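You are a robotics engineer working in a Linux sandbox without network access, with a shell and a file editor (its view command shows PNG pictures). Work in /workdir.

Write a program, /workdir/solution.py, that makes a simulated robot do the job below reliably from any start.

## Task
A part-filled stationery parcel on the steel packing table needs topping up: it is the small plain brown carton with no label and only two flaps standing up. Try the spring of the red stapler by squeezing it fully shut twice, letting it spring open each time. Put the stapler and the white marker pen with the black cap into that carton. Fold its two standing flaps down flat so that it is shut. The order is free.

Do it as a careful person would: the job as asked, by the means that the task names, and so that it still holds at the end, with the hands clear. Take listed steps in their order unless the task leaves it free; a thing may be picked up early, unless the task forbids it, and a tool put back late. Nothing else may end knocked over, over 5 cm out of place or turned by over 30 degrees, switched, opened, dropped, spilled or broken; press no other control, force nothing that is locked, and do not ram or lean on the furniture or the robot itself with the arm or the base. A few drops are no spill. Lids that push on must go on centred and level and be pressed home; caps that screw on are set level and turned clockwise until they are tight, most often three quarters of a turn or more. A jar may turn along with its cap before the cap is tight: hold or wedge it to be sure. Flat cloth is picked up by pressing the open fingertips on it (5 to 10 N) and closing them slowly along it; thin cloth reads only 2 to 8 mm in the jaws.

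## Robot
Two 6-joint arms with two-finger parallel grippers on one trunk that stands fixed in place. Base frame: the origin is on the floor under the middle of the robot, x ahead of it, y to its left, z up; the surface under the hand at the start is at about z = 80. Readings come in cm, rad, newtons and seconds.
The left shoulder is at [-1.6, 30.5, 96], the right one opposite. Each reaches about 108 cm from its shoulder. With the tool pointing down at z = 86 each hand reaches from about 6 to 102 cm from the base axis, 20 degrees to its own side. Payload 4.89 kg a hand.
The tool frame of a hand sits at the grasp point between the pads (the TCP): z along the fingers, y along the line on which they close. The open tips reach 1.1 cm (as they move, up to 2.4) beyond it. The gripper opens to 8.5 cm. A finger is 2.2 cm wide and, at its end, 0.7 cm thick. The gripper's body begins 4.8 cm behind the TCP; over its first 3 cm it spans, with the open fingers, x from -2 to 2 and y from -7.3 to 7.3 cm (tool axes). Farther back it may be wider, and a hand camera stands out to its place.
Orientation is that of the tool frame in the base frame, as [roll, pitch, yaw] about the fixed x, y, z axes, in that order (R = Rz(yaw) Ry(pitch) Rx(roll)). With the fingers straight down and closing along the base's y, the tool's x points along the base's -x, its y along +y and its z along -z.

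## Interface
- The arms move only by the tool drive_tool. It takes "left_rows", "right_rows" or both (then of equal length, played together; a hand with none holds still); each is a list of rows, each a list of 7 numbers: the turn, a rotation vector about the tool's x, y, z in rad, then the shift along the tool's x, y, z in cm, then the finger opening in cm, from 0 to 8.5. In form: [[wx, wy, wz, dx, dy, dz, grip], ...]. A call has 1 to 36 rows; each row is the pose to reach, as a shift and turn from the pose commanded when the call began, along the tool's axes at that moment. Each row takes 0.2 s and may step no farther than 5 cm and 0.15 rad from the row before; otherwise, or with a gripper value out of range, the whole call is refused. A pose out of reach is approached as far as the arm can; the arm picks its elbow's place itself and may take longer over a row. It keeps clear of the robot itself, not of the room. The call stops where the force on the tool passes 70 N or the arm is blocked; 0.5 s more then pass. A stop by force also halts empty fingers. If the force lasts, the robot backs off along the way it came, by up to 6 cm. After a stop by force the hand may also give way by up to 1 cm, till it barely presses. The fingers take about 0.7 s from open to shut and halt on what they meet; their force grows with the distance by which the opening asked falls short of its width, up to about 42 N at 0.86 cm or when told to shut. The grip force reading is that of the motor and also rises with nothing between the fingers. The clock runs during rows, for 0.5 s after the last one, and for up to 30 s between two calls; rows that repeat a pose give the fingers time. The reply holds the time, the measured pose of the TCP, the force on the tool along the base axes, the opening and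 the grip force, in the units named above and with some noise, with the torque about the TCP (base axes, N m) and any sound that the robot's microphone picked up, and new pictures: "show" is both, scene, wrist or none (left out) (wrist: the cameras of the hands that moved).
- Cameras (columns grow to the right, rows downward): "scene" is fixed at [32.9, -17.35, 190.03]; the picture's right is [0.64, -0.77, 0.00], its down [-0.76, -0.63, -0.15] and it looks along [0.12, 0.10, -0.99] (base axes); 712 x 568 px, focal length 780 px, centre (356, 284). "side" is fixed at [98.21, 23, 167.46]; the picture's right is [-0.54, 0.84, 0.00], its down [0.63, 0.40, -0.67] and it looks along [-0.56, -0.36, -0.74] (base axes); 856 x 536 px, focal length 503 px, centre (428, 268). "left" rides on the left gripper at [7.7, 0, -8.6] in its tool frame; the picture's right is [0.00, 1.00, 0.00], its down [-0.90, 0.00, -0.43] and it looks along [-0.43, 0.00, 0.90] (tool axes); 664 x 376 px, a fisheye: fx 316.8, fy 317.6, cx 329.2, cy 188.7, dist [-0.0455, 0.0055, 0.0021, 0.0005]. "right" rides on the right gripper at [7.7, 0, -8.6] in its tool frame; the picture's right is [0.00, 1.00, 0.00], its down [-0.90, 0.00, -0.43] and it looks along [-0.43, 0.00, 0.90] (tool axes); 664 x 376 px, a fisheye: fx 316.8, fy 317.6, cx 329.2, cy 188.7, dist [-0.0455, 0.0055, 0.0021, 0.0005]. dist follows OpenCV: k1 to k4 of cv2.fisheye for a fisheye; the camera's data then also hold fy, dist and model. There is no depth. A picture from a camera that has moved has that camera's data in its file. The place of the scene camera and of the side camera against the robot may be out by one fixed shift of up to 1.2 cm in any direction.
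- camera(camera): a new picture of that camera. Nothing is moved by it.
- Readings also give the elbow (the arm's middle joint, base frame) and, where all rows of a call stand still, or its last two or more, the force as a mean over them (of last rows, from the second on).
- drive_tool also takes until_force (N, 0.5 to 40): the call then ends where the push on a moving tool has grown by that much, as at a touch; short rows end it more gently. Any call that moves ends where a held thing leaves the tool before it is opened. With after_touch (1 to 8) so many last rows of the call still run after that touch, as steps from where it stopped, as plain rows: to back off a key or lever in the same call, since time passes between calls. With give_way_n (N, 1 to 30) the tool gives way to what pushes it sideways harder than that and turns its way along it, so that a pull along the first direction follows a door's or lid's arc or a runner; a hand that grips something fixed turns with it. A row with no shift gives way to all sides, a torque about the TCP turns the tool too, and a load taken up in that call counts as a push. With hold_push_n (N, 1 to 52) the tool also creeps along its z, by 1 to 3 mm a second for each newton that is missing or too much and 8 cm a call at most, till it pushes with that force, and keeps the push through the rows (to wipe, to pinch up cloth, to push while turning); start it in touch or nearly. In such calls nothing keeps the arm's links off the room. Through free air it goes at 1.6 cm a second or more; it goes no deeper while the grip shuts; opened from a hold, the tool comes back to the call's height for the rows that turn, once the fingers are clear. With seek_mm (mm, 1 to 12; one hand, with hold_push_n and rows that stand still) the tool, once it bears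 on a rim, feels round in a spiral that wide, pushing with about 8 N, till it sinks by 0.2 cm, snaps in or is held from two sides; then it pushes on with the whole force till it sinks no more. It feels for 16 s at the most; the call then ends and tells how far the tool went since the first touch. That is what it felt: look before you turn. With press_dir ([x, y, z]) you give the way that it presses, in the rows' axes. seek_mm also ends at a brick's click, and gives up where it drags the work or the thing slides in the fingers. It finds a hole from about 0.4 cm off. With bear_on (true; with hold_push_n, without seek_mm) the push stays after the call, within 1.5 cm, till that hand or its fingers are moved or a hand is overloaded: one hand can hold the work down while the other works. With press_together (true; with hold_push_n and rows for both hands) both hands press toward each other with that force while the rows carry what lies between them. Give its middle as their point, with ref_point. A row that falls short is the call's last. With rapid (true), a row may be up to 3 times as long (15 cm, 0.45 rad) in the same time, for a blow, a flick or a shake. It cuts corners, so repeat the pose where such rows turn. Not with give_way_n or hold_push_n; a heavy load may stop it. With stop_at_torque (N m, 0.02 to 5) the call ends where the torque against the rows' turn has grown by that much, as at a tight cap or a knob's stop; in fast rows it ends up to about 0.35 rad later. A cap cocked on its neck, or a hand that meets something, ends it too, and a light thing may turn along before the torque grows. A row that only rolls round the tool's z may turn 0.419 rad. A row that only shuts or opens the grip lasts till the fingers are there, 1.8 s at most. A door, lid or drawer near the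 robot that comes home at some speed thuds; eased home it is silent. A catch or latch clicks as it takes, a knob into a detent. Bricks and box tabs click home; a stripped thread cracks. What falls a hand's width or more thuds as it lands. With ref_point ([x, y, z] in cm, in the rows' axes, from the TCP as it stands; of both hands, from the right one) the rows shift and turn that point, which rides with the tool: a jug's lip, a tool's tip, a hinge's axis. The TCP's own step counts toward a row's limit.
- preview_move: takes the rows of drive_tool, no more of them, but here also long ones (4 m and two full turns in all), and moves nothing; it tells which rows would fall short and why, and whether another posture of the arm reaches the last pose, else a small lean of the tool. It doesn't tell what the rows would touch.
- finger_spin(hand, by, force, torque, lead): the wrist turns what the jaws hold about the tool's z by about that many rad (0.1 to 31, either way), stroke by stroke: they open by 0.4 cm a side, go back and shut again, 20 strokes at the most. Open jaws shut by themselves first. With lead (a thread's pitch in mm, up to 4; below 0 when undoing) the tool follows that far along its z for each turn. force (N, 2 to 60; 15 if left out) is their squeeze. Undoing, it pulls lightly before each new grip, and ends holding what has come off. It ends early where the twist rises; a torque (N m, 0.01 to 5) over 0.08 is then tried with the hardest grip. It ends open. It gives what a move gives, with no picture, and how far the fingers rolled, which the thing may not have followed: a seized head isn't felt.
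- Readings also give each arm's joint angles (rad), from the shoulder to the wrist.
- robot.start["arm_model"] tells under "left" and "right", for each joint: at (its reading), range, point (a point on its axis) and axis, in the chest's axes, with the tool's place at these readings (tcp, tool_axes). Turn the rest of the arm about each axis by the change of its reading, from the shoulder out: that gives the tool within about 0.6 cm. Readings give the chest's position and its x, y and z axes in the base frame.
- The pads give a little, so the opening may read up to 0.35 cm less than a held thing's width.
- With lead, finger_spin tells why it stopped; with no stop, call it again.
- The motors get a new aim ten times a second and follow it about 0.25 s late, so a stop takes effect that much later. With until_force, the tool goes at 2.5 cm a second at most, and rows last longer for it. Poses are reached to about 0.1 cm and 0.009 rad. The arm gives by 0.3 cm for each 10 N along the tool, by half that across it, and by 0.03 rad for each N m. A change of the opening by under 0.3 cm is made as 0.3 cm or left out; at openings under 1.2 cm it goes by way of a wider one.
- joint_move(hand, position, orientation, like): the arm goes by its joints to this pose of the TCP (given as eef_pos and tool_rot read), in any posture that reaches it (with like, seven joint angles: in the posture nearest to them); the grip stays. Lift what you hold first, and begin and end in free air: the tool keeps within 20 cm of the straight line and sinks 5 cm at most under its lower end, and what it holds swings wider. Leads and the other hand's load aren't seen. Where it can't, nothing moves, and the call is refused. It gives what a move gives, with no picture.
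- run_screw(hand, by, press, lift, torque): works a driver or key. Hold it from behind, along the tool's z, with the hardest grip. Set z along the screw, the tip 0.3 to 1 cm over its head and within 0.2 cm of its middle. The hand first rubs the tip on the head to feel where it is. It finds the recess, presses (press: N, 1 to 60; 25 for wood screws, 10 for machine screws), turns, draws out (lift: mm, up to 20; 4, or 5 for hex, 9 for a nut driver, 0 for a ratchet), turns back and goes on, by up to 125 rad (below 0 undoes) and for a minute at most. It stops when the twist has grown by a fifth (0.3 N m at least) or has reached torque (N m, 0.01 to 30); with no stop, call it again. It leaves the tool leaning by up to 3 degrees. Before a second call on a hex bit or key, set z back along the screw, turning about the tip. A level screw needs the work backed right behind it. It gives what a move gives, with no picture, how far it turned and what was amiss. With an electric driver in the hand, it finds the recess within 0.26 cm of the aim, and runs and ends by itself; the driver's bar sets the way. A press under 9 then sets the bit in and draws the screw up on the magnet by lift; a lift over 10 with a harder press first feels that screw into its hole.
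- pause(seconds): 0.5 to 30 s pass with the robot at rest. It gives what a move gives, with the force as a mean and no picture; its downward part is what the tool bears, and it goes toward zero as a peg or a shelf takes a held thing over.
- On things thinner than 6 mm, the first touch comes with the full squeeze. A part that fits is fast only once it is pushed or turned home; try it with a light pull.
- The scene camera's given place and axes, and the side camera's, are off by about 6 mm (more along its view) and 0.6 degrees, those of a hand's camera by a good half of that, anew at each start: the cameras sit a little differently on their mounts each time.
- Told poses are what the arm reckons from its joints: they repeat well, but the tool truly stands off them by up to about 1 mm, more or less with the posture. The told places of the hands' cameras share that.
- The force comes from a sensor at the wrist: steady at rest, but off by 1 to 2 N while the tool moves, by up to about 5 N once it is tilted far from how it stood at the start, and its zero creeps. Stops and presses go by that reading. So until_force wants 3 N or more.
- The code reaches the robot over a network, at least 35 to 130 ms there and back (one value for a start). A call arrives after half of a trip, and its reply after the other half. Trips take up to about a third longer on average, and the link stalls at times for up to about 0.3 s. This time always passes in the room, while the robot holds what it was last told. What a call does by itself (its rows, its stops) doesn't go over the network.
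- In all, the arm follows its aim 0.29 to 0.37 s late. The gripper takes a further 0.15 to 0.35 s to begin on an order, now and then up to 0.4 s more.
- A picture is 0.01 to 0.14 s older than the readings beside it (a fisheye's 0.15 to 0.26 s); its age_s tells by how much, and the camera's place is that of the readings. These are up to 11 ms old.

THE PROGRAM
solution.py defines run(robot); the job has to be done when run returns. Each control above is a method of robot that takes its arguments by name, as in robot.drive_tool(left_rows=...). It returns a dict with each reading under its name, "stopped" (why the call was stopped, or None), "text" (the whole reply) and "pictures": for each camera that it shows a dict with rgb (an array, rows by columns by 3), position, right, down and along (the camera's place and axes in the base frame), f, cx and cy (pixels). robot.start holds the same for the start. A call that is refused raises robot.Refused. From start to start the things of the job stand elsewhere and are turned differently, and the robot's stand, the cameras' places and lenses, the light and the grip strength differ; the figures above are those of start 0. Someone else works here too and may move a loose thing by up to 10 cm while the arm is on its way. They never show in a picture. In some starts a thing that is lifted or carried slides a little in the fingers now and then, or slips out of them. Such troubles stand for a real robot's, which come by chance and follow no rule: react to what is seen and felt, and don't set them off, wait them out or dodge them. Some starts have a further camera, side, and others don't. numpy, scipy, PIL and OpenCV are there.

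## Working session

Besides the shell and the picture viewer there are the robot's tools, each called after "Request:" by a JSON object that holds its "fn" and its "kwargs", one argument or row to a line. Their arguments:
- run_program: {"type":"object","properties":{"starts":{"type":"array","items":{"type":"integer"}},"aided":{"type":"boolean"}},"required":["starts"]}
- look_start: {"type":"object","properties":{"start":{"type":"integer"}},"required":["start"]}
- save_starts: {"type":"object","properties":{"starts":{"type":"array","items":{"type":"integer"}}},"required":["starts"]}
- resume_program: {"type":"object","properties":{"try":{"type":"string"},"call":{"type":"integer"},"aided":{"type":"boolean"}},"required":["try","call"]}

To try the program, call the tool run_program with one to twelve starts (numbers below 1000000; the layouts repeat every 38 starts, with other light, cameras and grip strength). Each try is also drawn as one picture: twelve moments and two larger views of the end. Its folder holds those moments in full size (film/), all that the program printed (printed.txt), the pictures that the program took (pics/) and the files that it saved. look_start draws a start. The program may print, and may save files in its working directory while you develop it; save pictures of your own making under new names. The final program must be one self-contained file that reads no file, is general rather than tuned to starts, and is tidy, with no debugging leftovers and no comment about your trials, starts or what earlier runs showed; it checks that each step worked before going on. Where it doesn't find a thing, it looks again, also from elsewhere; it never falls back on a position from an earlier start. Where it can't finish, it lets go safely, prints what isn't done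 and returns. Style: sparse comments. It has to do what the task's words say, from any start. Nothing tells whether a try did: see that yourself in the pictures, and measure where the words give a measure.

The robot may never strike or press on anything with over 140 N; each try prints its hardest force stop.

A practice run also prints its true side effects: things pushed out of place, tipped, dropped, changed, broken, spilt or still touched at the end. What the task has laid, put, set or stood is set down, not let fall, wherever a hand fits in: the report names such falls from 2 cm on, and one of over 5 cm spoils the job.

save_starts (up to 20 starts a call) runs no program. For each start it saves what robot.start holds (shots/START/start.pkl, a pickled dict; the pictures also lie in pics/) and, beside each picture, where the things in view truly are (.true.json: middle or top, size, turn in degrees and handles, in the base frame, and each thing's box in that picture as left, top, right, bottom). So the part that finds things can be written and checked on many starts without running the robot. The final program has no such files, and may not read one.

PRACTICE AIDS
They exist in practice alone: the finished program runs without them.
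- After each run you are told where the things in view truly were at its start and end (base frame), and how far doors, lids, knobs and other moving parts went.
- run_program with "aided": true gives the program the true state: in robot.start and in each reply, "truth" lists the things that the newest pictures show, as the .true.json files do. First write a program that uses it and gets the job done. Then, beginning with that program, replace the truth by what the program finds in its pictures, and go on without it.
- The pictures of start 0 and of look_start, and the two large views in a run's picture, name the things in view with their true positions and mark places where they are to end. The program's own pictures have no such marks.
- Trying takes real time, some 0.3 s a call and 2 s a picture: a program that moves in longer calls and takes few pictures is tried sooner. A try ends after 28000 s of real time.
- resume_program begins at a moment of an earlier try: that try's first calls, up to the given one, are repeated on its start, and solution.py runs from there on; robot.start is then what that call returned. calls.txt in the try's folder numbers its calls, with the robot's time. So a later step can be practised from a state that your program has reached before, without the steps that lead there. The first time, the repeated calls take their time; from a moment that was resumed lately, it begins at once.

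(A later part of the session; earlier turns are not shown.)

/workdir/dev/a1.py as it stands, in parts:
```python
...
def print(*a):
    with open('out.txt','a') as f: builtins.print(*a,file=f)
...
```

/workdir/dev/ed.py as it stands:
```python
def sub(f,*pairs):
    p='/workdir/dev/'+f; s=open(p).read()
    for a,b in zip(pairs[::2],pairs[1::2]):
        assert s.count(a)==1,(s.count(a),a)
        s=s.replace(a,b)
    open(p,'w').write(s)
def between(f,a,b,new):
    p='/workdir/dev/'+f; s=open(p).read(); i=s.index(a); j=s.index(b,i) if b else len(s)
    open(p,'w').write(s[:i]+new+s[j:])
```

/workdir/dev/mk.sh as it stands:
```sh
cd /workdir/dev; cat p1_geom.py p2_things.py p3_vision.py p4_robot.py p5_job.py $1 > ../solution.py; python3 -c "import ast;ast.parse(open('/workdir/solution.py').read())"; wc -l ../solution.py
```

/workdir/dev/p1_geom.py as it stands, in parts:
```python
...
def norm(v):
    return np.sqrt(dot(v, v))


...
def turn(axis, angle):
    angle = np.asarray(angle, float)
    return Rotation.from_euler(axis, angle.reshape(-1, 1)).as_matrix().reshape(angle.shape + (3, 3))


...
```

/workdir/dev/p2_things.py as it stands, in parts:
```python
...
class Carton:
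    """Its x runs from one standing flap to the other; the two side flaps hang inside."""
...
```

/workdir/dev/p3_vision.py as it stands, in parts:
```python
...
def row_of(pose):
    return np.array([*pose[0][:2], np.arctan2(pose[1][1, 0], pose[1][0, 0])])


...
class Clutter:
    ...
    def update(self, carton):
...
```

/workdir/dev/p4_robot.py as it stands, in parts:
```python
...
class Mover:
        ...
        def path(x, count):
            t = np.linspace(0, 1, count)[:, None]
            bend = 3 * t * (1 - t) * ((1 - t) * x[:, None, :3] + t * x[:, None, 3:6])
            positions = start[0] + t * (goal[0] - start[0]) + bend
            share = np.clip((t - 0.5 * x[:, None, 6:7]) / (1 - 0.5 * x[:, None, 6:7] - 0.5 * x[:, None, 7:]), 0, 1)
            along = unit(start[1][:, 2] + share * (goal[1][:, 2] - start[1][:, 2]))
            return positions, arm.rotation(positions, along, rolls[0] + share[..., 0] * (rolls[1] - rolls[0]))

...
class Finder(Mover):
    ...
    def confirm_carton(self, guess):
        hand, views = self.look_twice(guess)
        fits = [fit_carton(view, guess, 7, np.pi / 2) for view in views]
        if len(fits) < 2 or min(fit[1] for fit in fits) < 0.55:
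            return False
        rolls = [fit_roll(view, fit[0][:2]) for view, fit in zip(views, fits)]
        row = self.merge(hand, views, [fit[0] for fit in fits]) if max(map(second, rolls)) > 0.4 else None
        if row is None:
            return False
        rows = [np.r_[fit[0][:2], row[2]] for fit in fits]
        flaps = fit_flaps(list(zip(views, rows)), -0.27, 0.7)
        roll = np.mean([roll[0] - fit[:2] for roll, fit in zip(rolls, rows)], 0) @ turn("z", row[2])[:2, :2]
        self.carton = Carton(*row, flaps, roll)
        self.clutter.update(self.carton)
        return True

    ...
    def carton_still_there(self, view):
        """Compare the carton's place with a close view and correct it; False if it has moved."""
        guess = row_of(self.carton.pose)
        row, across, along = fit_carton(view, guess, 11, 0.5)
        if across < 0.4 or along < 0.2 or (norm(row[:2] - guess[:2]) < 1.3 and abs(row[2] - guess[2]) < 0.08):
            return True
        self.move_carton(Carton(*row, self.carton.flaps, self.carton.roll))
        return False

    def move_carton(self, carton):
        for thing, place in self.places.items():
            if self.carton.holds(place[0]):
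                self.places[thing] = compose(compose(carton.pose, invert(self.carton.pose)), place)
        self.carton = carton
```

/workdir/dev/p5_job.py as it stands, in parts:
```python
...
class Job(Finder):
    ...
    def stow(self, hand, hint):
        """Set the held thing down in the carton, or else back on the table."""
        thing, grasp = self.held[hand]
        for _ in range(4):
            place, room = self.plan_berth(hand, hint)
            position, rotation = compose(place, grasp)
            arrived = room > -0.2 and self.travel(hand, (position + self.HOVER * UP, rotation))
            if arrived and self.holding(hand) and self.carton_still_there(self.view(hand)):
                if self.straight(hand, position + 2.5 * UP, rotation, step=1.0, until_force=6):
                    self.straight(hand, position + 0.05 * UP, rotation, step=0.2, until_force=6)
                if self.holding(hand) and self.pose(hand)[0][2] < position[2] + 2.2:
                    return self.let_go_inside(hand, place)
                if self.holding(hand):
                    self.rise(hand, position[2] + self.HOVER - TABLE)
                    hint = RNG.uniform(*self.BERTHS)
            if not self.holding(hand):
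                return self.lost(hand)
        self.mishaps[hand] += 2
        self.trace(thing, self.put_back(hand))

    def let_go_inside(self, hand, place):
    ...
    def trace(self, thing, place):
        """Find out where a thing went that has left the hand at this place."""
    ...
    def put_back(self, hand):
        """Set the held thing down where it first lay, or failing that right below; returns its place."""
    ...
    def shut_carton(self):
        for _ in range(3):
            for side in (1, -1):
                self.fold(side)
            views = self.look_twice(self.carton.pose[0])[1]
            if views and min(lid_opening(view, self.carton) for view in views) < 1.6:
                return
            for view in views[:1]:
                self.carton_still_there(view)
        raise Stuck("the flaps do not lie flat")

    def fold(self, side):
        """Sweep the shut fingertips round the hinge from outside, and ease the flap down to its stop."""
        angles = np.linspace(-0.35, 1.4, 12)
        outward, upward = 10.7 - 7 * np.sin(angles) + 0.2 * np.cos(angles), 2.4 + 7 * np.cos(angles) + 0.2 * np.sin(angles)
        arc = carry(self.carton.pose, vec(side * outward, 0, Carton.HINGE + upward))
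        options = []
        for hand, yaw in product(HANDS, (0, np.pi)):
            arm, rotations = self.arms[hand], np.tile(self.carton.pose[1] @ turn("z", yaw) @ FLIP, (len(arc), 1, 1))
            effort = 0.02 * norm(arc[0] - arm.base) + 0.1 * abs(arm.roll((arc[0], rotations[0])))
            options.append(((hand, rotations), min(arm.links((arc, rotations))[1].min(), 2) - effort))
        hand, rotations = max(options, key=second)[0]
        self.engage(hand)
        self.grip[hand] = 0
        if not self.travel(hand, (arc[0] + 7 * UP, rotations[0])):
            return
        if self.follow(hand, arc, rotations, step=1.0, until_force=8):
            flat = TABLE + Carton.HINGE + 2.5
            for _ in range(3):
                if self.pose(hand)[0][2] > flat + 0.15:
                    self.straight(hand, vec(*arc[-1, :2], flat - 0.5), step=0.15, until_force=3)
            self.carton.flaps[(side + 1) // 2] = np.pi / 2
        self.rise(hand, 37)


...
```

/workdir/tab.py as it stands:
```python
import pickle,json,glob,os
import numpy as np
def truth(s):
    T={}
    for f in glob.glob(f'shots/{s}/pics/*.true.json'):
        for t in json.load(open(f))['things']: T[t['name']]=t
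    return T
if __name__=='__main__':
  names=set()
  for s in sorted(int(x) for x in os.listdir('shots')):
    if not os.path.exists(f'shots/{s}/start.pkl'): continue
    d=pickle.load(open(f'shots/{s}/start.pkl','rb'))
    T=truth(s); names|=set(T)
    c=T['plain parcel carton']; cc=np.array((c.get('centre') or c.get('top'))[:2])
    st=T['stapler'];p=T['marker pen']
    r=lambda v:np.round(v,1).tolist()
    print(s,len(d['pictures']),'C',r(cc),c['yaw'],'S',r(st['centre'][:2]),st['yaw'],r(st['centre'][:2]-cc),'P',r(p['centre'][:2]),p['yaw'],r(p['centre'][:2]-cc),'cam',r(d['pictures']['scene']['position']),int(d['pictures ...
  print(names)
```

```bash
cd /workdir; for s in 12 27; do echo "=== $s"; cut -c1-170 runs/020_start$s/out.txt | grep -v "^ *pic\|^ *< \|refit\|push\|touch_cover\|press_shut\|merge\|still_there left\|still_there right\|> close_in\|> confirm\|plan_berth" | head -120; done
```

```text
=== 12
> find carton t=0
  fit_carton [ 50.56 -34.6    0.06] 7 1.57 = ([ 50.71 -33.47   0.08] 1.03 0.31)
  fit_carton [ 50.56 -34.6    0.06] 7 1.57 = ([ 50.62 -33.55   0.07] 1.06 0.31)
  fit_flaps (([ 50.71 -33.47   0.08]) ([ 50.62 -33.55   0.08])) -0.27 0.70 = (0.04 0.08)
> find marker t=25
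> find stapler t=44
> pack marker t=58
 plan_grasp marker = (left ([-1.4   0.01  1.8 ]) ([-1.4  0.   1.8]) [ 2.62 -0.49  0.19  0.93])
 > pick_up left marker ([-1.4   0.01  1.8 ]) ([-1.4  0.   1.8]) t=58
 plan_grasp marker = (left ([0.14 0.04 1.76]) ([0.14 0.   1.76]) [ 2.6  -0.93  0.23  0.9 ])
 > pick_up left marker ([0.14 0.04 1.76]) ([0.14 0.   1.76]) t=85
   # truth marker pen [67.5, 7.7, 80.9] 135.0 -> [69.5, 16.7, 81.0] 114.0 72
 plan_grasp marker = (left ([1.14 0.5  2.24]) ([1.14 0.   2.29]) [-2.56 -0.47  0.69  0.7 ])
 > pick_up left marker ([1.14 0.5  2.24]) ([1.14 0.   2.29]) t=93
 ! t=143 left [49.88, -13.24, 82.26] [1.1, -0.4, 1.9] 8.03 ['stopped in row 13 (left hand): the force on the tool changed by as much as was asked; the ']
 straight left [ 50.28 -19.01  82.13] = False
 LAID
 > find marker t=147
  # truth marker pen [69.5, 16.7, 81.0] 114.0 -> [50.3, -14.9, 81.0] -175.0 72
 plan_grasp marker = (left ([ 0.31 -0.09  1.92]) ([0.31 0.   1.92]) [ 0.56  0.22 -0.5  -0.57])
 > pick_up left marker ([ 0.31 -0.09  1.92]) ([0.31 0.   1.92]) t=171
 > stow left [ 0.56  0.22 -0.5  -0.57] t=207
  # truth marker pen [50.3, -14.9, 81.0] -175.0 -> [52.5, -35.7, 103.5] 34.0 87
  fit_carton [ 50.67 -33.51   0.08] 11 0.50 = ([ 50.87 -33.52   0.06] 0.74 0.32)
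  carton_still_there  = True
  > let_go_inside left ([ 52.5  -35.73  86.5 ]) t=229
   # truth marker pen [52.5, -35.7, 103.5] 34.0 -> [52.5, -35.7, 86.6] 34.0 90
   packed marker = (([ 52.83 -35.68  86.5 ]) 0.64)
> try_spring  t=238
 plan_press  = (left ([4.2 0.  7.8]))
 ! t=266 left [37.2, 0.33, 86.82] [-2.4, -2.4, 9.4] 0.0 ['heard: thud']
 ! t=280 left [37.14, 0.27, 86.82] [-3.2, -1.5, 9.6] 0.0 ['heard: thud']
> pack stapler t=295
 plan_grasp stapler = (right ([1.97 0.   5.04]) ([1.97 0.   5.04]) [-2.6   0.75 -0.52 -0.75])
 > pick_up right stapler ([1.97 0.   5.04]) ([1.97 0.   5.04]) t=295
 ! t=345 right [48.07, -14.9, 85.76] [0.0, 1.3, -1.2] 3.51 ['the right forearm leant on something, up to 17 N', 'stopped in row 23 (right hand): the force on the tool cha
 straight right [ 48.05 -14.9   85.14] = False
 LAID
 > find stapler t=374
  # truth stapler [39.4, 4.2, 81.6] 61.0 -> [50.0, -18.8, 81.6] 0.0 0
 plan_grasp stapler = (left ([-1.65  0.    4.6 ]) ([-1.65  0.    4.6 ]) [-0.   -1.44  0.96 -0.09])
 > fetch_out stapler t=396
  plan_grasp stapler = (left ([-1.65  0.    4.6 ]) ([-1.65  0.    4.6 ]) [-1.32 -0.53  0.43 -0.67])
  > shove stapler t=396
 > find stapler t=434
  # truth stapler [50.0, -18.8, 81.6] 0.0 -> [60.8, -19.2, 81.6] -11.0 0
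 plan_grasp stapler = (left ([-2.01  0.    4.56]) ([-2.01  0.    4.56]) [-1.22 -0.51 -0.46 -0.81])
 > fetch_out stapler t=454
  plan_grasp stapler = (left ([-4.25  0.    4.29]) ([-4.25  0.    4.29]) [ 2.59 -0.34 -0.66  0.78])
  > pick_up left stapler ([-4.25  0.    4.29]) ([-4.25  0.    4.29]) t=454
  > put_back left t=498
 > find stapler t=520
  # truth stapler [60.8, -19.2, 81.6] -11.0 -> [38.5, 5.0, 81.6] 175.0 0
 plan_grasp stapler = (right ([1.97 0.   5.04]) ([1.97 0.   5.04]) [-2.61  0.84 -0.42 -0.55])
 > pick_up right stapler ([1.97 0.   5.04]) ([1.97 0.   5.04]) t=538
 > stow right [-2.61  0.84 -0.42 -0.55] t=573
  # truth stapler [38.5, 5.0, 81.6] 175.0 -> [49.2, -33.3, 103.8] 34.0 4
  fit_carton [ 50.67 -33.51   0.08] 11 0.50 = ([ 50.85 -33.45   0.09] 0.77 0.24)
  carton_still_there  = True
  ! t=592 right [47.84, -34.38, 91.44] [-0.4, 0.5, 0.0] 3.51 ['stopped in row 12 (right hand): the force on the tool changed by as much as was asked; the']
  straight right [ 47.8  -34.37  90.69] = False
  > let_go_inside right ([ 49.42 -33.26  85.6 ]) t=592
   # truth stapler [49.2, -33.3, 103.8] 34.0 -> [49.2, -33.4, 87.2] 35.0 0
   packed stapler = (([ 49.03 -33.46  85.6 ]) 0.95)
> shut_carton  t=601
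 > fold 1 t=601
  ! t=621 right [54.52, -33.24, 102.45] [-0.4, 0.9, 1.5] 0.0 ['stopped in row 12 (right hand): the force on the tool changed by as much as was asked; the']
  straight right [ 54.49 -33.22 101.9 ] = False
 > fold -1 t=624
  ! t=629 right [37.44, -34.54, 110.98] [-0.5, 0.7, 2.0] 0.0 ['stopped in row 7 (right hand): the force on the tool changed by as much as was asked; the ']
 lid_opening  = 8.50
 lid_opening  = 8.25
 fit_carton [ 50.67 -33.51   0.08] 11 0.50 = ([ 49.95 -33.51   0.06] 0.83 0.30)
 carton_still_there  = True
 > fold 1 t=642
  ! t=659 right [54.48, -33.27, 102.45] [-0.1, 0.2, 2.0] 0.0 ['stopped in row 12 (right hand): the force on the tool changed by as much as was asked; the']
  straight right [ 54.49 -33.22 101.9 ] = False
 > fold -1 t=662
  ! t=667 right [37.42, -34.57, 110.87] [-0.4, 0.5, 0.5] 0.0 ['stopped in row 7 (right hand): the force on the tool changed by as much as was asked; the ']
 lid_opening  = 8.25
 lid_opening  = 8.25
 fit_carton [ 50.67 -33.51   0.08] 11 0.50 = ([ 49.81 -33.5    0.07] 0.84 0.29)
 carton_still_there  = True
 > fold 1 t=680
  ! t=696 right [54.52, -33.2, 102.46] [-0.3, 0.7, 1.7] 0.0 ['stopped in row 12 (right hand): the force on the tool changed by as much as was asked; the']
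  straight right [ 54.49 -33.22 101.9 ] = False
 > fold -1 t=700
  ! t=705 right [37.37, -34.5, 110.79] [-0.1, 0.5, 1.1] 0.0 ['stopped in row 7 (right hand): the force on the tool changed by as much as was asked; the ']
 lid_opening  = 8.50
 lid_opening  = 8.25
 fit_carton [ 50.67 -33.51   0.08] 11 0.50 = ([ 49.89 -33.52   0.08] 0.83 0.28)
 carton_still_there  = True
> withdraw  t=718
END carton [ 50.67 -33.51   0.08] [-0.03 -0.  ] {'left': array([-0.05, -0.02, -0.01]), 'right': array([0.03, 0.06, 0.03])} cpu 92
=== 27
> find carton t=0
  fit_carton [ 54.08 -11.89   0.07] 7 1.57 = ([ 54.14 -12.64   0.07] 1.05 0.36)
  fit_carton [ 54.08 -11.89   0.07] 7 1.57 = ([ 53.32 -12.85   0.07] 1.05 0.27)
  fit_flaps (([ 54.14 -12.64   0.07]) ([ 53.32 -12.85   0.07])) -0.27 0.70 = (0.07 0.09)
> find marker t=27
> find stapler t=51
> pack marker t=64
 plan_grasp marker = (left ([-1.62 -0.24  1.95]) ([-1.62  0.    1.96]) [-2.42  1.29 -0.02 -0.56])
 > pick_up left marker ([-1.62 -0.24  1.95]) ([-1.62  0.    1.96]) t=64
 ! t=123 left [54.35, 7.3, 82.17] [-1.7, -1.2, -1.3] 8.0 ['stopped in row 14 (left hand): the force on the tool changed by as much as was asked; the ']
 straight left [54.64  3.14 82.13] = False
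 LAID
 > find marker t=128
  # truth marker pen [53.3, 29.0, 80.9] -40.0 -> [54.4, 5.2, 80.9] -174.0 0
 plan_grasp marker = (left ([-0.92 -0.24  1.97]) ([-0.92  0.    1.98]) [ 0.69 -1.22  0.17  0.59])
 > pick_up left marker ([-0.92 -0.24  1.97]) ([-0.92  0.    1.98]) t=151
 > stow left [ 0.69 -1.22  0.17  0.59] t=178
  # truth marker pen [54.4, 5.2, 80.9] -174.0 -> [51.2, -11.6, 103.4] 45.0 4
  fit_carton [ 53.73 -12.75   0.07] 11 0.50 = ([ 53.63 -13.     0.06] 0.67 0.40)
  carton_still_there  = True
  > let_go_inside left ([ 51.08 -11.57  86.5 ]) t=197
   # truth marker pen [51.2, -11.6, 103.4] 45.0 -> [51.1, -11.6, 86.5] 45.0 1
   packed marker = (([ 51.47 -11.27  86.5 ]) 0.68)
> try_spring  t=207
 plan_press  = (left ([4.2 0.  7.8]))
 ! t=234 left [39.09, 8.31, 86.87] [3.6, -0.1, 10.1] 0.0 ['heard: thud']
 ! t=249 left [39.11, 8.33, 86.86] [1.1, -2.1, 11.5] 0.0 ['heard: thud']
> pack stapler t=261
 plan_grasp stapler = (right ([0.88 0.   4.91]) ([0.88 0.   4.91]) [-2.46 -0.69  0.62 -0.31])
 > pick_up right stapler ([0.88 0.   4.91]) ([0.88 0.   4.91]) t=261
 ! t=307 right [50.51, 5.86, 85.06] [-0.8, -0.6, -1.3] 3.56 ['the right forearm leant on something, up to 64 N', 'hardest press of base, trunk or arm so far: 63 N', 'stop
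 straight right [50.58  5.83 85.01] = False
 ! t=310 right [50.51, 5.86, 85.06] [-0.6, -0.1, -0.8] 4.67 ['hardest press of base, trunk or arm so far: 63 N']
 ! t=313 right [50.6, 5.83, 101.99] [-1.0, -0.5, -1.3] 4.67 ['hardest press of base, trunk or arm so far: 63 N']
 ! t=319 right [51.06, 11.46, 91.1] [-1.5, -0.3, 0.5] 8.07 ['hardest press of base, trunk or arm so far: 63 N']
 ! t=322 right [51.04, 11.51, 82.15] [-0.8, 0.0, 0.2] 8.07 ['hardest press of base, trunk or arm so far: 63 N']
 ! t=326 right [51.35, 6.64, 82.19] [-1.0, -0.6, 0.2] 8.07 ['hardest press of base, trunk or arm so far: 63 N', 'stopped in row 15 (right hand): the force on the tool cha
 straight right [51.6   3.96 82.13] = False
 ! t=327 right [51.32, 7.68, 82.15] [-0.6, -0.9, 0.0] 8.07 ['hardest press of base, trunk or arm so far: 63 N']
 ! t=331 right [51.27, 7.73, 101.98] [-1.0, -0.3, -0.4] 8.07 ['hardest press of base, trunk or arm so far: 63 N']
 LAID
 > find stapler t=331
  ! t=335 right [35.4, -24.09, 122.15] [-0.7, -0.1, -0.1] 8.51 ['hardest press of base, trunk or arm so far: 63 N']
  ! t=338 right [34.16, -60.02, 126.95] [-0.5, -0.3, -0.3] 8.51 ['hardest press of base, trunk or arm so far: 63 N']
  # truth stapler [35.0, 10.1, 81.6] 156.0 -> [51.3, 3.8, 81.6] -3.0 0
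  # truth marker pen [51.1, -11.6, 86.5] 45.0 -> [45.3, -9.4, 86.2] 67.0 157
   ! t=343 left [47.78, 4.49, 124.06] [-0.1, 1.0, -0.3] 8.51 ['hardest press of base, trunk or arm so far: 63 N']
   # truth brown tape roll [53.7, -12.9, 83.1] -90.0 -> [50.9, -11.6, 83.1] -77.0 0
   ! t=348 left [47.59, 8.12, 123.54] [0.6, 0.1, -0.6] 8.51 ['hardest press of base, trunk or arm so far: 63 N']
   ! t=352 left [50.32, 10.04, 123.99] [-0.3, 0.4, -0.5] 8.51 ['hardest press of base, trunk or arm so far: 63 N']
 plan_grasp stapler = (left ([2.18 0.   5.01]) ([2.18 0.   5.01]) [-0.94 -1.5  -0.3   0.44])
 > fetch_out stapler t=352
  plan_grasp stapler = (left ([5.13 0.   5.38]) ([5.13 0.   5.38]) [-0.64 -1.5  -0.71  0.32])
  > pick_up left stapler ([5.13 0.   5.38]) ([5.13 0.   5.38]) t=352
    ! t=365 left [46.89, 16.92, 109.5] [0.2, 0.2, 0.3] 8.51 ['hardest press of base, trunk or arm so far: 63 N']
    ! t=368 left [46.1, 4.09, 96.46] [-0.3, 0.6, 0.0] 8.51 ['hardest press of base, trunk or arm so far: 63 N']
    ! t=373 left [46.3, 4.02, 89.84] [-0.1, 0.0, 0.4] 6.23 ['hardest press of base, trunk or arm so far: 63 N']
   ! t=376 left [46.41, 3.97, 85.5] [-0.1, 0.1, 0.4] 6.23 ['hardest press of base, trunk or arm so far: 63 N']
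   ! t=379 left [46.42, 3.99, 85.52] [0.3, 0.2, 0.5] 3.47 ['hardest press of base, trunk or arm so far: 63 N']
   ! t=381 left [46.37, 3.93, 96.36] [-0.2, 0.2, -2.8] 3.47 ['hardest press of base, trunk or arm so far: 63 N']
  > put_back left t=381
   ! t=386 left [29.05, 8.64, 96.3] [0.1, 0.2, -2.6] 3.47 ['hardest press of base, trunk or arm so far: 63 N']
   ! t=391 left [28.95, 8.65, 85.53] [-0.9, 0.3, -0.9] 3.47 ['hardest press of base, trunk or arm so far: 63 N']
   ! t=393 left [28.97, 8.64, 85.45] [0.2, 0.5, 0.7] 4.55 ['hardest press of base, trunk or arm so far: 63 N']
   ! t=397 left [29.06, 8.64, 104.01] [0.0, 0.4, -0.3] 4.55 ['hardest press of base, trunk or arm so far: 63 N']
 > find stapler t=397
  ! t=402 left [34.02, 60.0, 127.04] [-0.1, -0.1, -0.3] 8.51 ['hardest press of base, trunk or arm so far: 63 N']
  # truth stapler [51.3, 3.8, 81.6] -3.0 -> [33.7, 9.6, 81.6] 11.0 0
   ! t=407 left [32.56, 7.99, 123.95] [0.3, 0.5, 0.1] 8.51 ['hardest press of base, trunk or arm so far: 63 N']
   ! t=411 left [34.15, 10.77, 123.99] [0.4, 0.2, -0.1] 8.51 ['hardest press of base, trunk or arm so far: 63 N']
   ! t=415 left [35.62, 13.18, 124.01] [0.2, 0.0, -0.4] 8.51 ['hardest press of base, trunk or arm so far: 63 N']
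 plan_grasp stapler = (left ([-0.08  0.    4.78]) ([-0.08  0.    4.78]) [ 0.66  0.64 -0.64 -0.39])
 > pick_up left stapler ([-0.08  0.    4.78]) ([-0.08  0.    4.78]) t=415
   ! t=429 left [33.85, 9.65, 95.8] [0.2, 0.5, 0.3] 8.51 ['hardest press of base, trunk or arm so far: 63 N']
   ! t=433 left [33.72, 9.59, 89.28] [0.4, 0.8, 0.6] 6.23 ['hardest press of base, trunk or arm so far: 63 N']
  ! t=436 left [33.75, 9.51, 84.85] [0.0, 0.6, 0.3] 6.23 ['hardest press of base, trunk or arm so far: 63 N']
  ! t=439 left [33.75, 9.52, 84.87] [0.3, 0.9, 0.8] 3.52 ['hardest press of base, trunk or arm so far: 63 N']
  ! t=442 left [33.71, 9.51, 95.78] [0.2, 0.2, -3.0] 3.52 ['hardest press of base, trunk or arm so far: 63 N']
 > stow left [ 0.66  0.64 -0.64 -0.39] t=442
  ! t=449 left [41.87, 4.74, 119.24] [-0.1, 0.7, -2.9] 3.52 ['hardest press of base, trunk or arm so far: 63 N']
  ! t=454 left [55.13, -13.46, 107.42] [-1.1, 0.8, -1.1] 3.52 ['hardest press of base, trunk or arm so far: 63 N']
  # truth stapler [33.7, 9.6, 81.6] 11.0 -> [55.1, -13.5, 104.2] -138.0 1
  fit_carton [ 53.73 -12.75   0.07] 11 0.50 = ([ 48.7  -12.22   0.29] 0.73 0.11)
  carton_still_there  = True
  ! t=459 left [55.16, -13.5, 98.51] [0.2, 0.5, -2.8] 3.52 ['hardest press of base, trunk or arm so far: 63 N', 'stopped in row 11 (left hand): the force on the tool chan
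  straight left [ 55.12 -13.45  92.88] = False
  ! t=461 left [55.16, -13.46, 107.38] [0.1, 0.3, -3.2] 3.52 ['hardest press of base, trunk or arm so far: 63 N']
  ! t=465 left [55.04, -13.47, 107.38] [-0.1, 0.9, -2.6] 3.52 ['hardest press of base, trunk or arm so far: 63 N']
  # truth marker pen [45.3, -9.4, 86.2] 67.0 -> [46.4, -9.8, 86.1] 70.0 152
  # truth brown tape roll [50.9, -11.6, 83.1] -77.0 -> [52.1, -11.8, 83.1] -74.0 0
  fit_carton [ 53.73 -12.75   0.07] 11 0.50 = ([ 53.53 -11.17   0.32] 0.65 0.11)
  carton_still_there  = True
  ! t=470 left [55.18, -13.51, 98.38] [0.2, 0.5, -2.9] 3.52 ['hardest press of base, trunk or arm so far: 63 N', 'stopped in row 11 (left hand): the force on the tool cha
  straight left [ 55.11 -13.45  92.88] = False
  ! t=473 left [55.07, -13.55, 107.4] [0.1, 0.4, -3.4] 3.52 ['hardest press of base, trunk or arm so far: 63 N']
  ! t=477 left [55.12, -13.49, 107.36] [0.2, 0.8, -2.5] 3.52 ['hardest press of base, trunk or arm so far: 63 N']
  fit_carton [ 53.73 -12.75   0.07] 11 0.50 = ([ 51.49 -11.91   0.36] 0.64 0.11)
  carton_still_there  = True
  ! t=482 left [55.08, -13.48, 98.64] [-0.1, 0.8, -2.6] 3.52 ['hardest press of base, trunk or arm so far: 63 N', 'stopped in row 11 (left hand): the force on the tool ch
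  straight left [ 55.13 -13.44  92.88] = False
  ! t=485 left [55.09, -13.43, 107.43] [0.4, 0.1, -3.4] 3.52 ['hardest press of base, trunk or arm so far: 63 N']
  ! t=490 left [55.11, -13.44, 107.35] [-0.3, 0.7, -2.1] 3.52 ['hardest press of base, trunk or arm so far: 63 N']
  fit_carton [ 53.73 -12.75   0.07] 11 0.50 = ([ 50.64 -12.23   0.34] 0.75 0.12)
  carton_still_there  = True
  ! t=497 left [55.16, -13.47, 92.93] [0.3, 0.1, -2.4] 3.52 ['hardest press of base, trunk or arm so far: 63 N']
  ! t=500 left [55.19, -13.41, 90.52] [-0.4, 0.5, 1.0] 3.52 ['hardest press of base, trunk or arm so far: 63 N']
  > let_go_inside left ([ 55.22 -13.35  85.6 ]) t=500
   ! t=502 left [55.16, -13.39, 90.38] [0.2, 0.4, -0.4] 4.67 ['hardest press of base, trunk or arm so far: 63 N']
   ! t=507 left [55.14, -13.36, 107.41] [-0.1, 0.4, -1.0] 4.67 ['hardest press of base, trunk or arm so far: 63 N']
   ! t=510 left [55.13, -13.41, 107.41] [0.1, 0.6, -1.3] 8.51 ['hardest press of base, trunk or arm so far: 63 N']
   # truth stapler [55.1, -13.4, 104.1] -138.0 -> [55.2, -13.5, 87.2] -138.0 0
   packed stapler = (([ 55.11 -13.43  85.6 ]) 0.96)
> shut_carton  t=510
 > fold 1 t=510
  ! t=514 left [41.71, 25.78, 123.58] [0.1, -0.4, -0.4] 8.51 ['hardest press of base, trunk or arm so far: 63 N']
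  ! t=518 left [34.03, 59.96, 127.05] [0.6, 0.0, -0.7] 8.51 ['hardest press of base, trunk or arm so far: 63 N']
  ! t=524 right [67.0, -11.83, 115.81] [-1.0, -0.4, -0.1] 0.0 ['hardest press of base, trunk or arm so far: 63 N']
  ! t=527 right [67.03, -11.8, 110.92] [-0.8, -0.4, 0.0] 0.0 ['hardest press of base, trunk or arm so far: 63 N', 'stopped in row 7 (right hand): the force on the tool ch
  ! t=529 right [66.96, -11.8, 116.97] [-0.8, -0.1, -0.7] 0.0 ['hardest press of base, trunk or arm so far: 63 N']
 > fold -1 t=529
```

View /workdir/runs/020_start12/film.png

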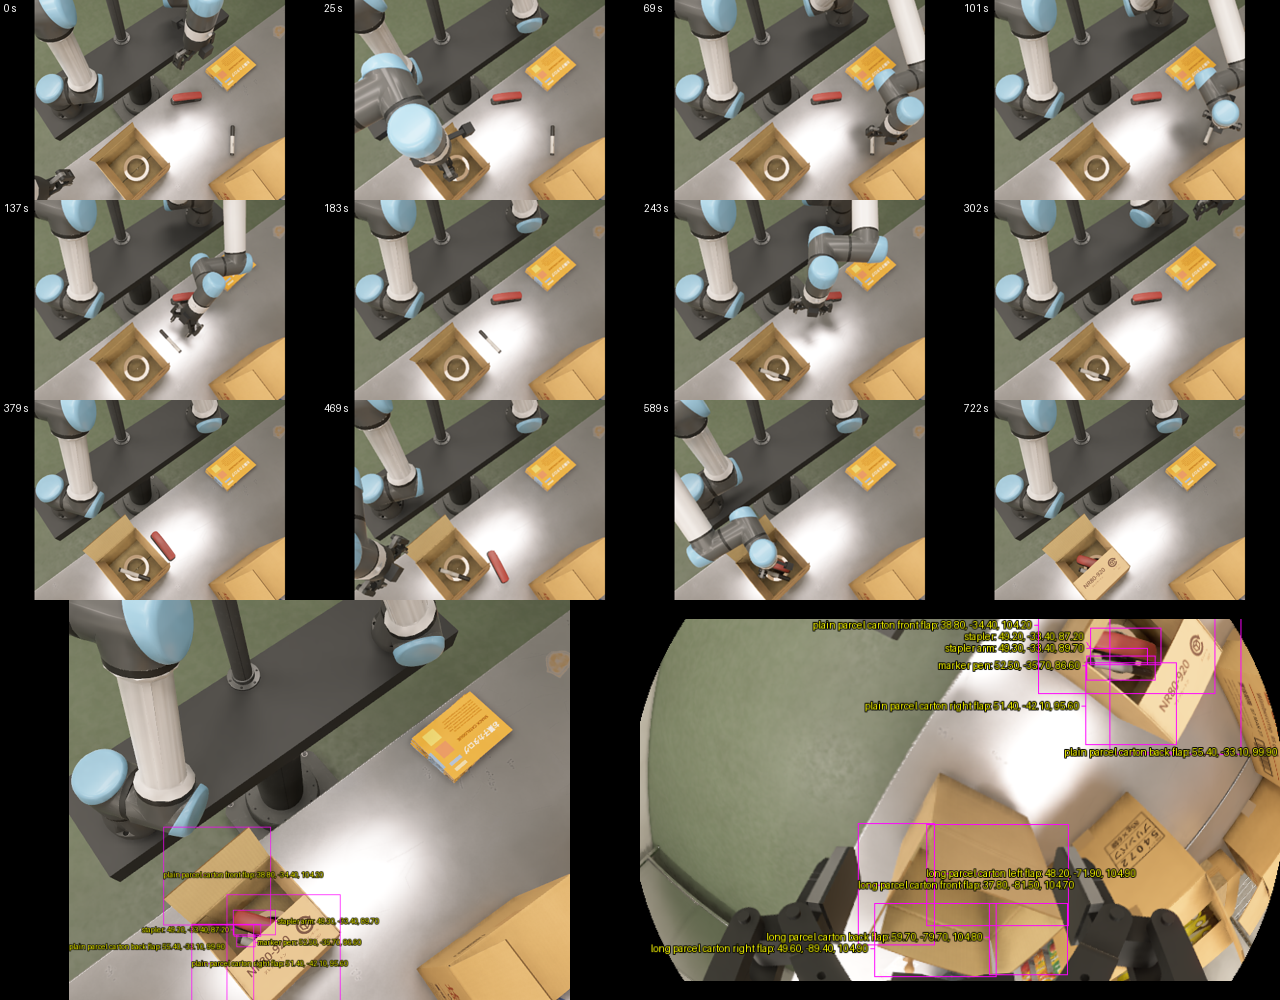

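```bash
cd /workdir; grep -h "fit_carton.* 11 0.50" runs/01[0-9]_*/out.txt runs/020_start1/out.txt runs/020_start12/out.txt | sed 's/[][()]/ /g' | awk '{dx=$8-$2; dy=$9-$3; printf "%.1f/%.1f/%.2f a%.2f l%.2f | ", dx, dy, $10-$4, $11, $12; if (NR%5==0) print ""}'; echo; python3 - <<'EOF'
import sys; sys.path.insert(0,'/workdir'); sys.path.insert(0,'/workdir/dev')
from tab import truth
import collections
c=collections.Counter()
for s in range(38):
    if s==6: continue
    try: T=truth(s)
    except Exception as e: print(s,e); continue
    f=T.get('plain parcel carton front flap'); b=T.get('plain parcel carton back flap')
    c[(str({k:v for k,v in (f or {}).items() if k in('angle','turned','joint','turn')}), str({k:v for k,v in (b or {}).items() if k in('angle','turned','joint','turn')}))]+=1
print(c); print(f)
EOF
```

```text
0.1/-0.2/-0.03 a0.67 l0.45 | 0.4/0.3/0.00 a0.76 l0.47 | 0.1/-0.0/-0.01 a0.59 l0.43 | 0.2/-0.1/0.01 a0.62 l0.29 | -0.7/-0.2/0.01 a0.70 l0.41 | 
0.2/0.3/0.00 a0.68 l0.36 | 0.5/0.2/0.02 a0.62 l0.42 | -0.6/0.2/0.03 a0.52 l0.21 | -0.7/0.3/0.00 a0.55 l0.50 | -0.2/0.2/0.01 a0.56 l0.17 | 
0.2/0.4/0.01 a0.62 l0.41 | -0.0/-0.3/0.00 a0.68 l0.42 | -0.0/-0.2/-0.01 a0.70 l0.39 | 0.1/-0.2/0.00 a0.60 l0.41 | 0.1/-0.1/0.00 a0.63 l0.27 | 
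0.4/0.7/0.03 a0.55 l0.34 | 0.6/0.3/0.04 a0.61 l0.38 | 0.4/0.0/0.00 a0.68 l0.42 | -5.3/-0.4/0.03 a0.55 l0.15 | 0.3/0.1/0.01 a0.46 l0.14 | 
0.2/-0.3/0.01 a0.59 l0.42 | 0.2/-0.1/0.00 a0.68 l0.44 | 0.2/-0.1/0.01 a0.46 l0.35 | -0.8/-0.1/0.03 a0.56 l0.42 | 0.3/0.1/0.01 a0.56 l0.50 | 
-0.1/-0.3/-0.03 a0.70 l0.38 | 0.3/0.3/-0.02 a0.77 l0.37 | 0.3/0.1/0.01 a0.74 l0.41 | 0.3/0.1/0.03 a0.78 l0.21 | -0.0/0.0/0.01 a0.50 l0.51 | 
0.0/0.1/0.00 a0.60 l0.38 | 0.1/-0.2/0.01 a0.67 l0.38 | 0.4/0.1/0.00 a0.44 l0.20 | 0.2/0.2/0.00 a0.64 l0.35 | -0.1/0.3/0.00 a0.65 l0.26 | 
-0.8/-0.1/0.03 a0.58 l0.30 | 0.3/0.1/0.01 a0.60 l0.40 | 0.2/-0.4/0.01 a0.53 l0.25 | 0.4/0.4/-0.02 a0.66 l0.48 | -0.3/0.2/-0.01 a0.70 l0.49 | 
0.5/-1.0/-0.02 a0.68 l0.27 | -0.1/-0.3/-0.03 a0.67 l0.42 | -0.2/-0.2/-0.02 a0.47 l0.34 | -0.0/-0.3/-0.01 a0.64 l0.44 | 0.4/0.4/-0.01 a0.69 l0.49 | 
0.2/-0.0/-0.02 a0.74 l0.32 | 0.2/0.1/0.01 a0.77 l0.24 | -0.7/0.0/-0.02 a0.83 l0.30 | -0.9/0.0/-0.01 a0.84 l0.29 | -0.8/-0.0/0.00 a0.83 l0.28 | 

Counter({('{}', '{}'): 37})
{'name': 'plain parcel carton front flap', 'centre': [41.2, 3.5, 104.8], 'handles': [[41.3, 3.5, 108.2]], 'moves': 'turns', 'axis': [-0.08, 1.0, 0.0], 'pivot': [41.1, 3.5, 99.9], 'now': 1.7, 'shut_open': [90.0, -10.0], 'box': [-9, 61, 93, 113]}
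```

```bash
cd /workdir/dev; cat > /tmp/e3.py <<'EOF'
import sys; sys.path.insert(0,'/workdir/dev')
from ed import *
sub('p4_robot.py',
'''        if across < 0.4 or along < 0.2 or (norm(row[:2] - guess[:2]) < 1.3 and abs(row[2] - guess[2]) < 0.08):
''','''        if along < 0.2:
            way = turn("z", row[2])[:2, 0]
            row[:2] -= way * (way @ (row[:2] - guess[:2]))
        if across < 0.4 or (norm(row[:2] - guess[:2]) < 1.3 and abs(row[2] - guess[2]) < 0.08):
''',
'''        self.carton = Carton(*row, flaps, roll)
        self.clutter.update(self.carton)
''','''        self.move_carton(Carton(*row, flaps, roll))
''',
'''        self.carton = carton
''','''        self.carton = carton
        self.clutter.update(carton)
''')
sub('p5_job.py',
'''        self.trace(thing, self.put_back(hand))
''','''        place = self.put_back(hand)
        self.confirm_carton(row_of(self.carton.pose))
        self.trace(thing, place)
''',
'''        for _ in range(3):
            for side in (1, -1):
                self.fold(side)
''','''        for splay in (0.35, 0.7, 1.0):
            for side in (1, -1):
                self.fold(side, splay)
''',
'''    def fold(self, side):
        """Sweep the shut fingertips round the hinge from outside, and ease the flap down to its stop."""
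        angles = np.linspace(-0.35, 1.4, 12)
''','''    def fold(self, side, splay):
        """Sweep the shut fingertips round the hinge from that angle outside, and ease the flap down to its stop."""
        angles = np.linspace(-splay, 1.4, 12)
''')
EOF
python3 /tmp/e3.py; sh mk.sh trace.py; cd ..; cat dev/scen.sh; sh dev/scen.sh 2>&1 | cut -c1-190
```

```text
1376 ../solution.py
cd /workdir
printf '%s\n' "0 movemarker movestapler" "26 latemarker latestapler" "36 farmarker farstapler" "1 slipmarker slipstapler" "3 fallmarker fallstapler" "7 inmarker instapler" "8 carton" "9 block1" "10 block" "11 blind" "12 wrongway" "14 hidden" "15 flap" "16 gonemarker" "17 gonecarton" | xargs -P2 -L1 sh -c 'python3 dev/mock.py "$@" 2>&1 | grep -v EVENT | tail -4 | tr "\n" " " | cut -c1-330; echo' _
Done. 0 ['movemarker', 'movestapler'] presses 2 in [True, True] flaps [1.6 1.6] t 264 calls 123 pics 29 room 1.1  OTHER (6.1, 'right', -29, [69.0, -18.0, 110.0], [74.0, -17.0, 118.0], 225) /

Done. 26 ['latemarker', 'latestapler'] presses 2 in [True, True] flaps [1.6 1.6] t 236 calls 105 pics 23 room 1.3  OTHER (5.2, 'right', -49, [59.0, -3.0, 110.0], [64.0, -4.0, 118.0], 197) /t

Done. 36 ['farmarker', 'farstapler'] presses 2 in [True, True] flaps [1.6 1.6] t 248 calls 114 pics 27 room 1.1  OTHER (12.6, 'left', -54, [54.0, -11.0, 94.0], [61.0, -9.0, 102.0], 51) /tmp/

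Done. 1 ['slipmarker', 'slipstapler'] presses 2 in [True, True] flaps [1.6 1.6] t 239 calls 111 pics 24 room 1.1  OTHER (1.1, 'left', -37, [67.0, -5.0, 94.0], [73.0, -5.0, 99.0], 64) /tmp/mo

Done. 7 ['inmarker', 'instapler'] presses 2 in [True, True] flaps [1.6 1.6] t 232 calls 100 pics 22 room 1.3  OTHER (10.9, 'left', -57, [64.0, -1.0, 94.0], [69.0, 0.0, 99.0], 65) /tmp/mock79

Done. 3 ['fallmarker', 'fallstapler'] presses 2 in [True, True] flaps [1.6 1.6] t 311 calls 138 pics 32 room 1.2  OTHER (10.7, 'right', -41, [64.0, -22.0, 110.0], [65.0, -16.0, 116.0], 272) 

Done. 8 ['carton'] presses 2 in [True, True] flaps [1.6 1.6] t 209 calls 95 pics 21 room 1.0  OTHER (5.1, 'right', -61, [61.0, -2.0, 114.0], [64.0, -7.0, 121.0], 168) /tmp/mock7919 

Done. 9 ['block1'] presses 2 in [True, True] flaps [1.6 1.6] t 218 calls 99 pics 21 room 1.1  OTHER (5.6, 'right', -29, [64.0, -12.0, 110.0], [69.0, -10.0, 118.0], 179) /tmp/mock7929 

Done. 11 ['blind'] presses 2 in [True, True] flaps [1.6 1.6] t 230 calls 104 pics 27 room 1.2  OTHER (5.8, 'left', -49, [64.0, 1.0, 111.0], [69.0, 0.0, 120.0], 183) /tmp/mock7947 

Done. 12 ['wrongway'] presses 2 in [True, True] flaps [1.6 1.6] t 231 calls 104 pics 22 room 1.0  OTHER (4.0, 'left', -52, [67.0, 7.0, 89.0], [71.0, 1.0, 101.0], 54) /tmp/mock7956 

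The marker left the hand at the carton and is nowhere on the table; it is taken to lie hidden inside. The stapler left the hand at the carton and is nowhere on the table; it is taken to lie 

Done. 15 ['flap'] presses 2 in [True, True] flaps [1.6 1.6] t 219 calls 96 pics 20 room 1.2  OTHER (5.4, 'right', -49, [64.0, -9.0, 110.0], [69.0, -9.0, 118.0], 179) /tmp/mock7974 

Trouble: the marker was not found Not done: squeeze the stapler twice, pack the marker, pack the stapler, fold the flaps shut 16 ['gonemarker'] presses 0 in [False, False] flaps [0.  0.1] t 

Trouble: the carton was not found Not done: squeeze the stapler twice, pack the marker, pack the stapler, fold the flaps shut 17 ['gonecarton'] presses 0 in [False, False] flaps [0.  0.1] t 

Trouble: the marker could not be put in Not done: squeeze the stapler twice, pack the marker, pack the stapler, fold the flaps shut 10 ['block'] presses 0 in [False, False] flaps [0.  0.1] t
```

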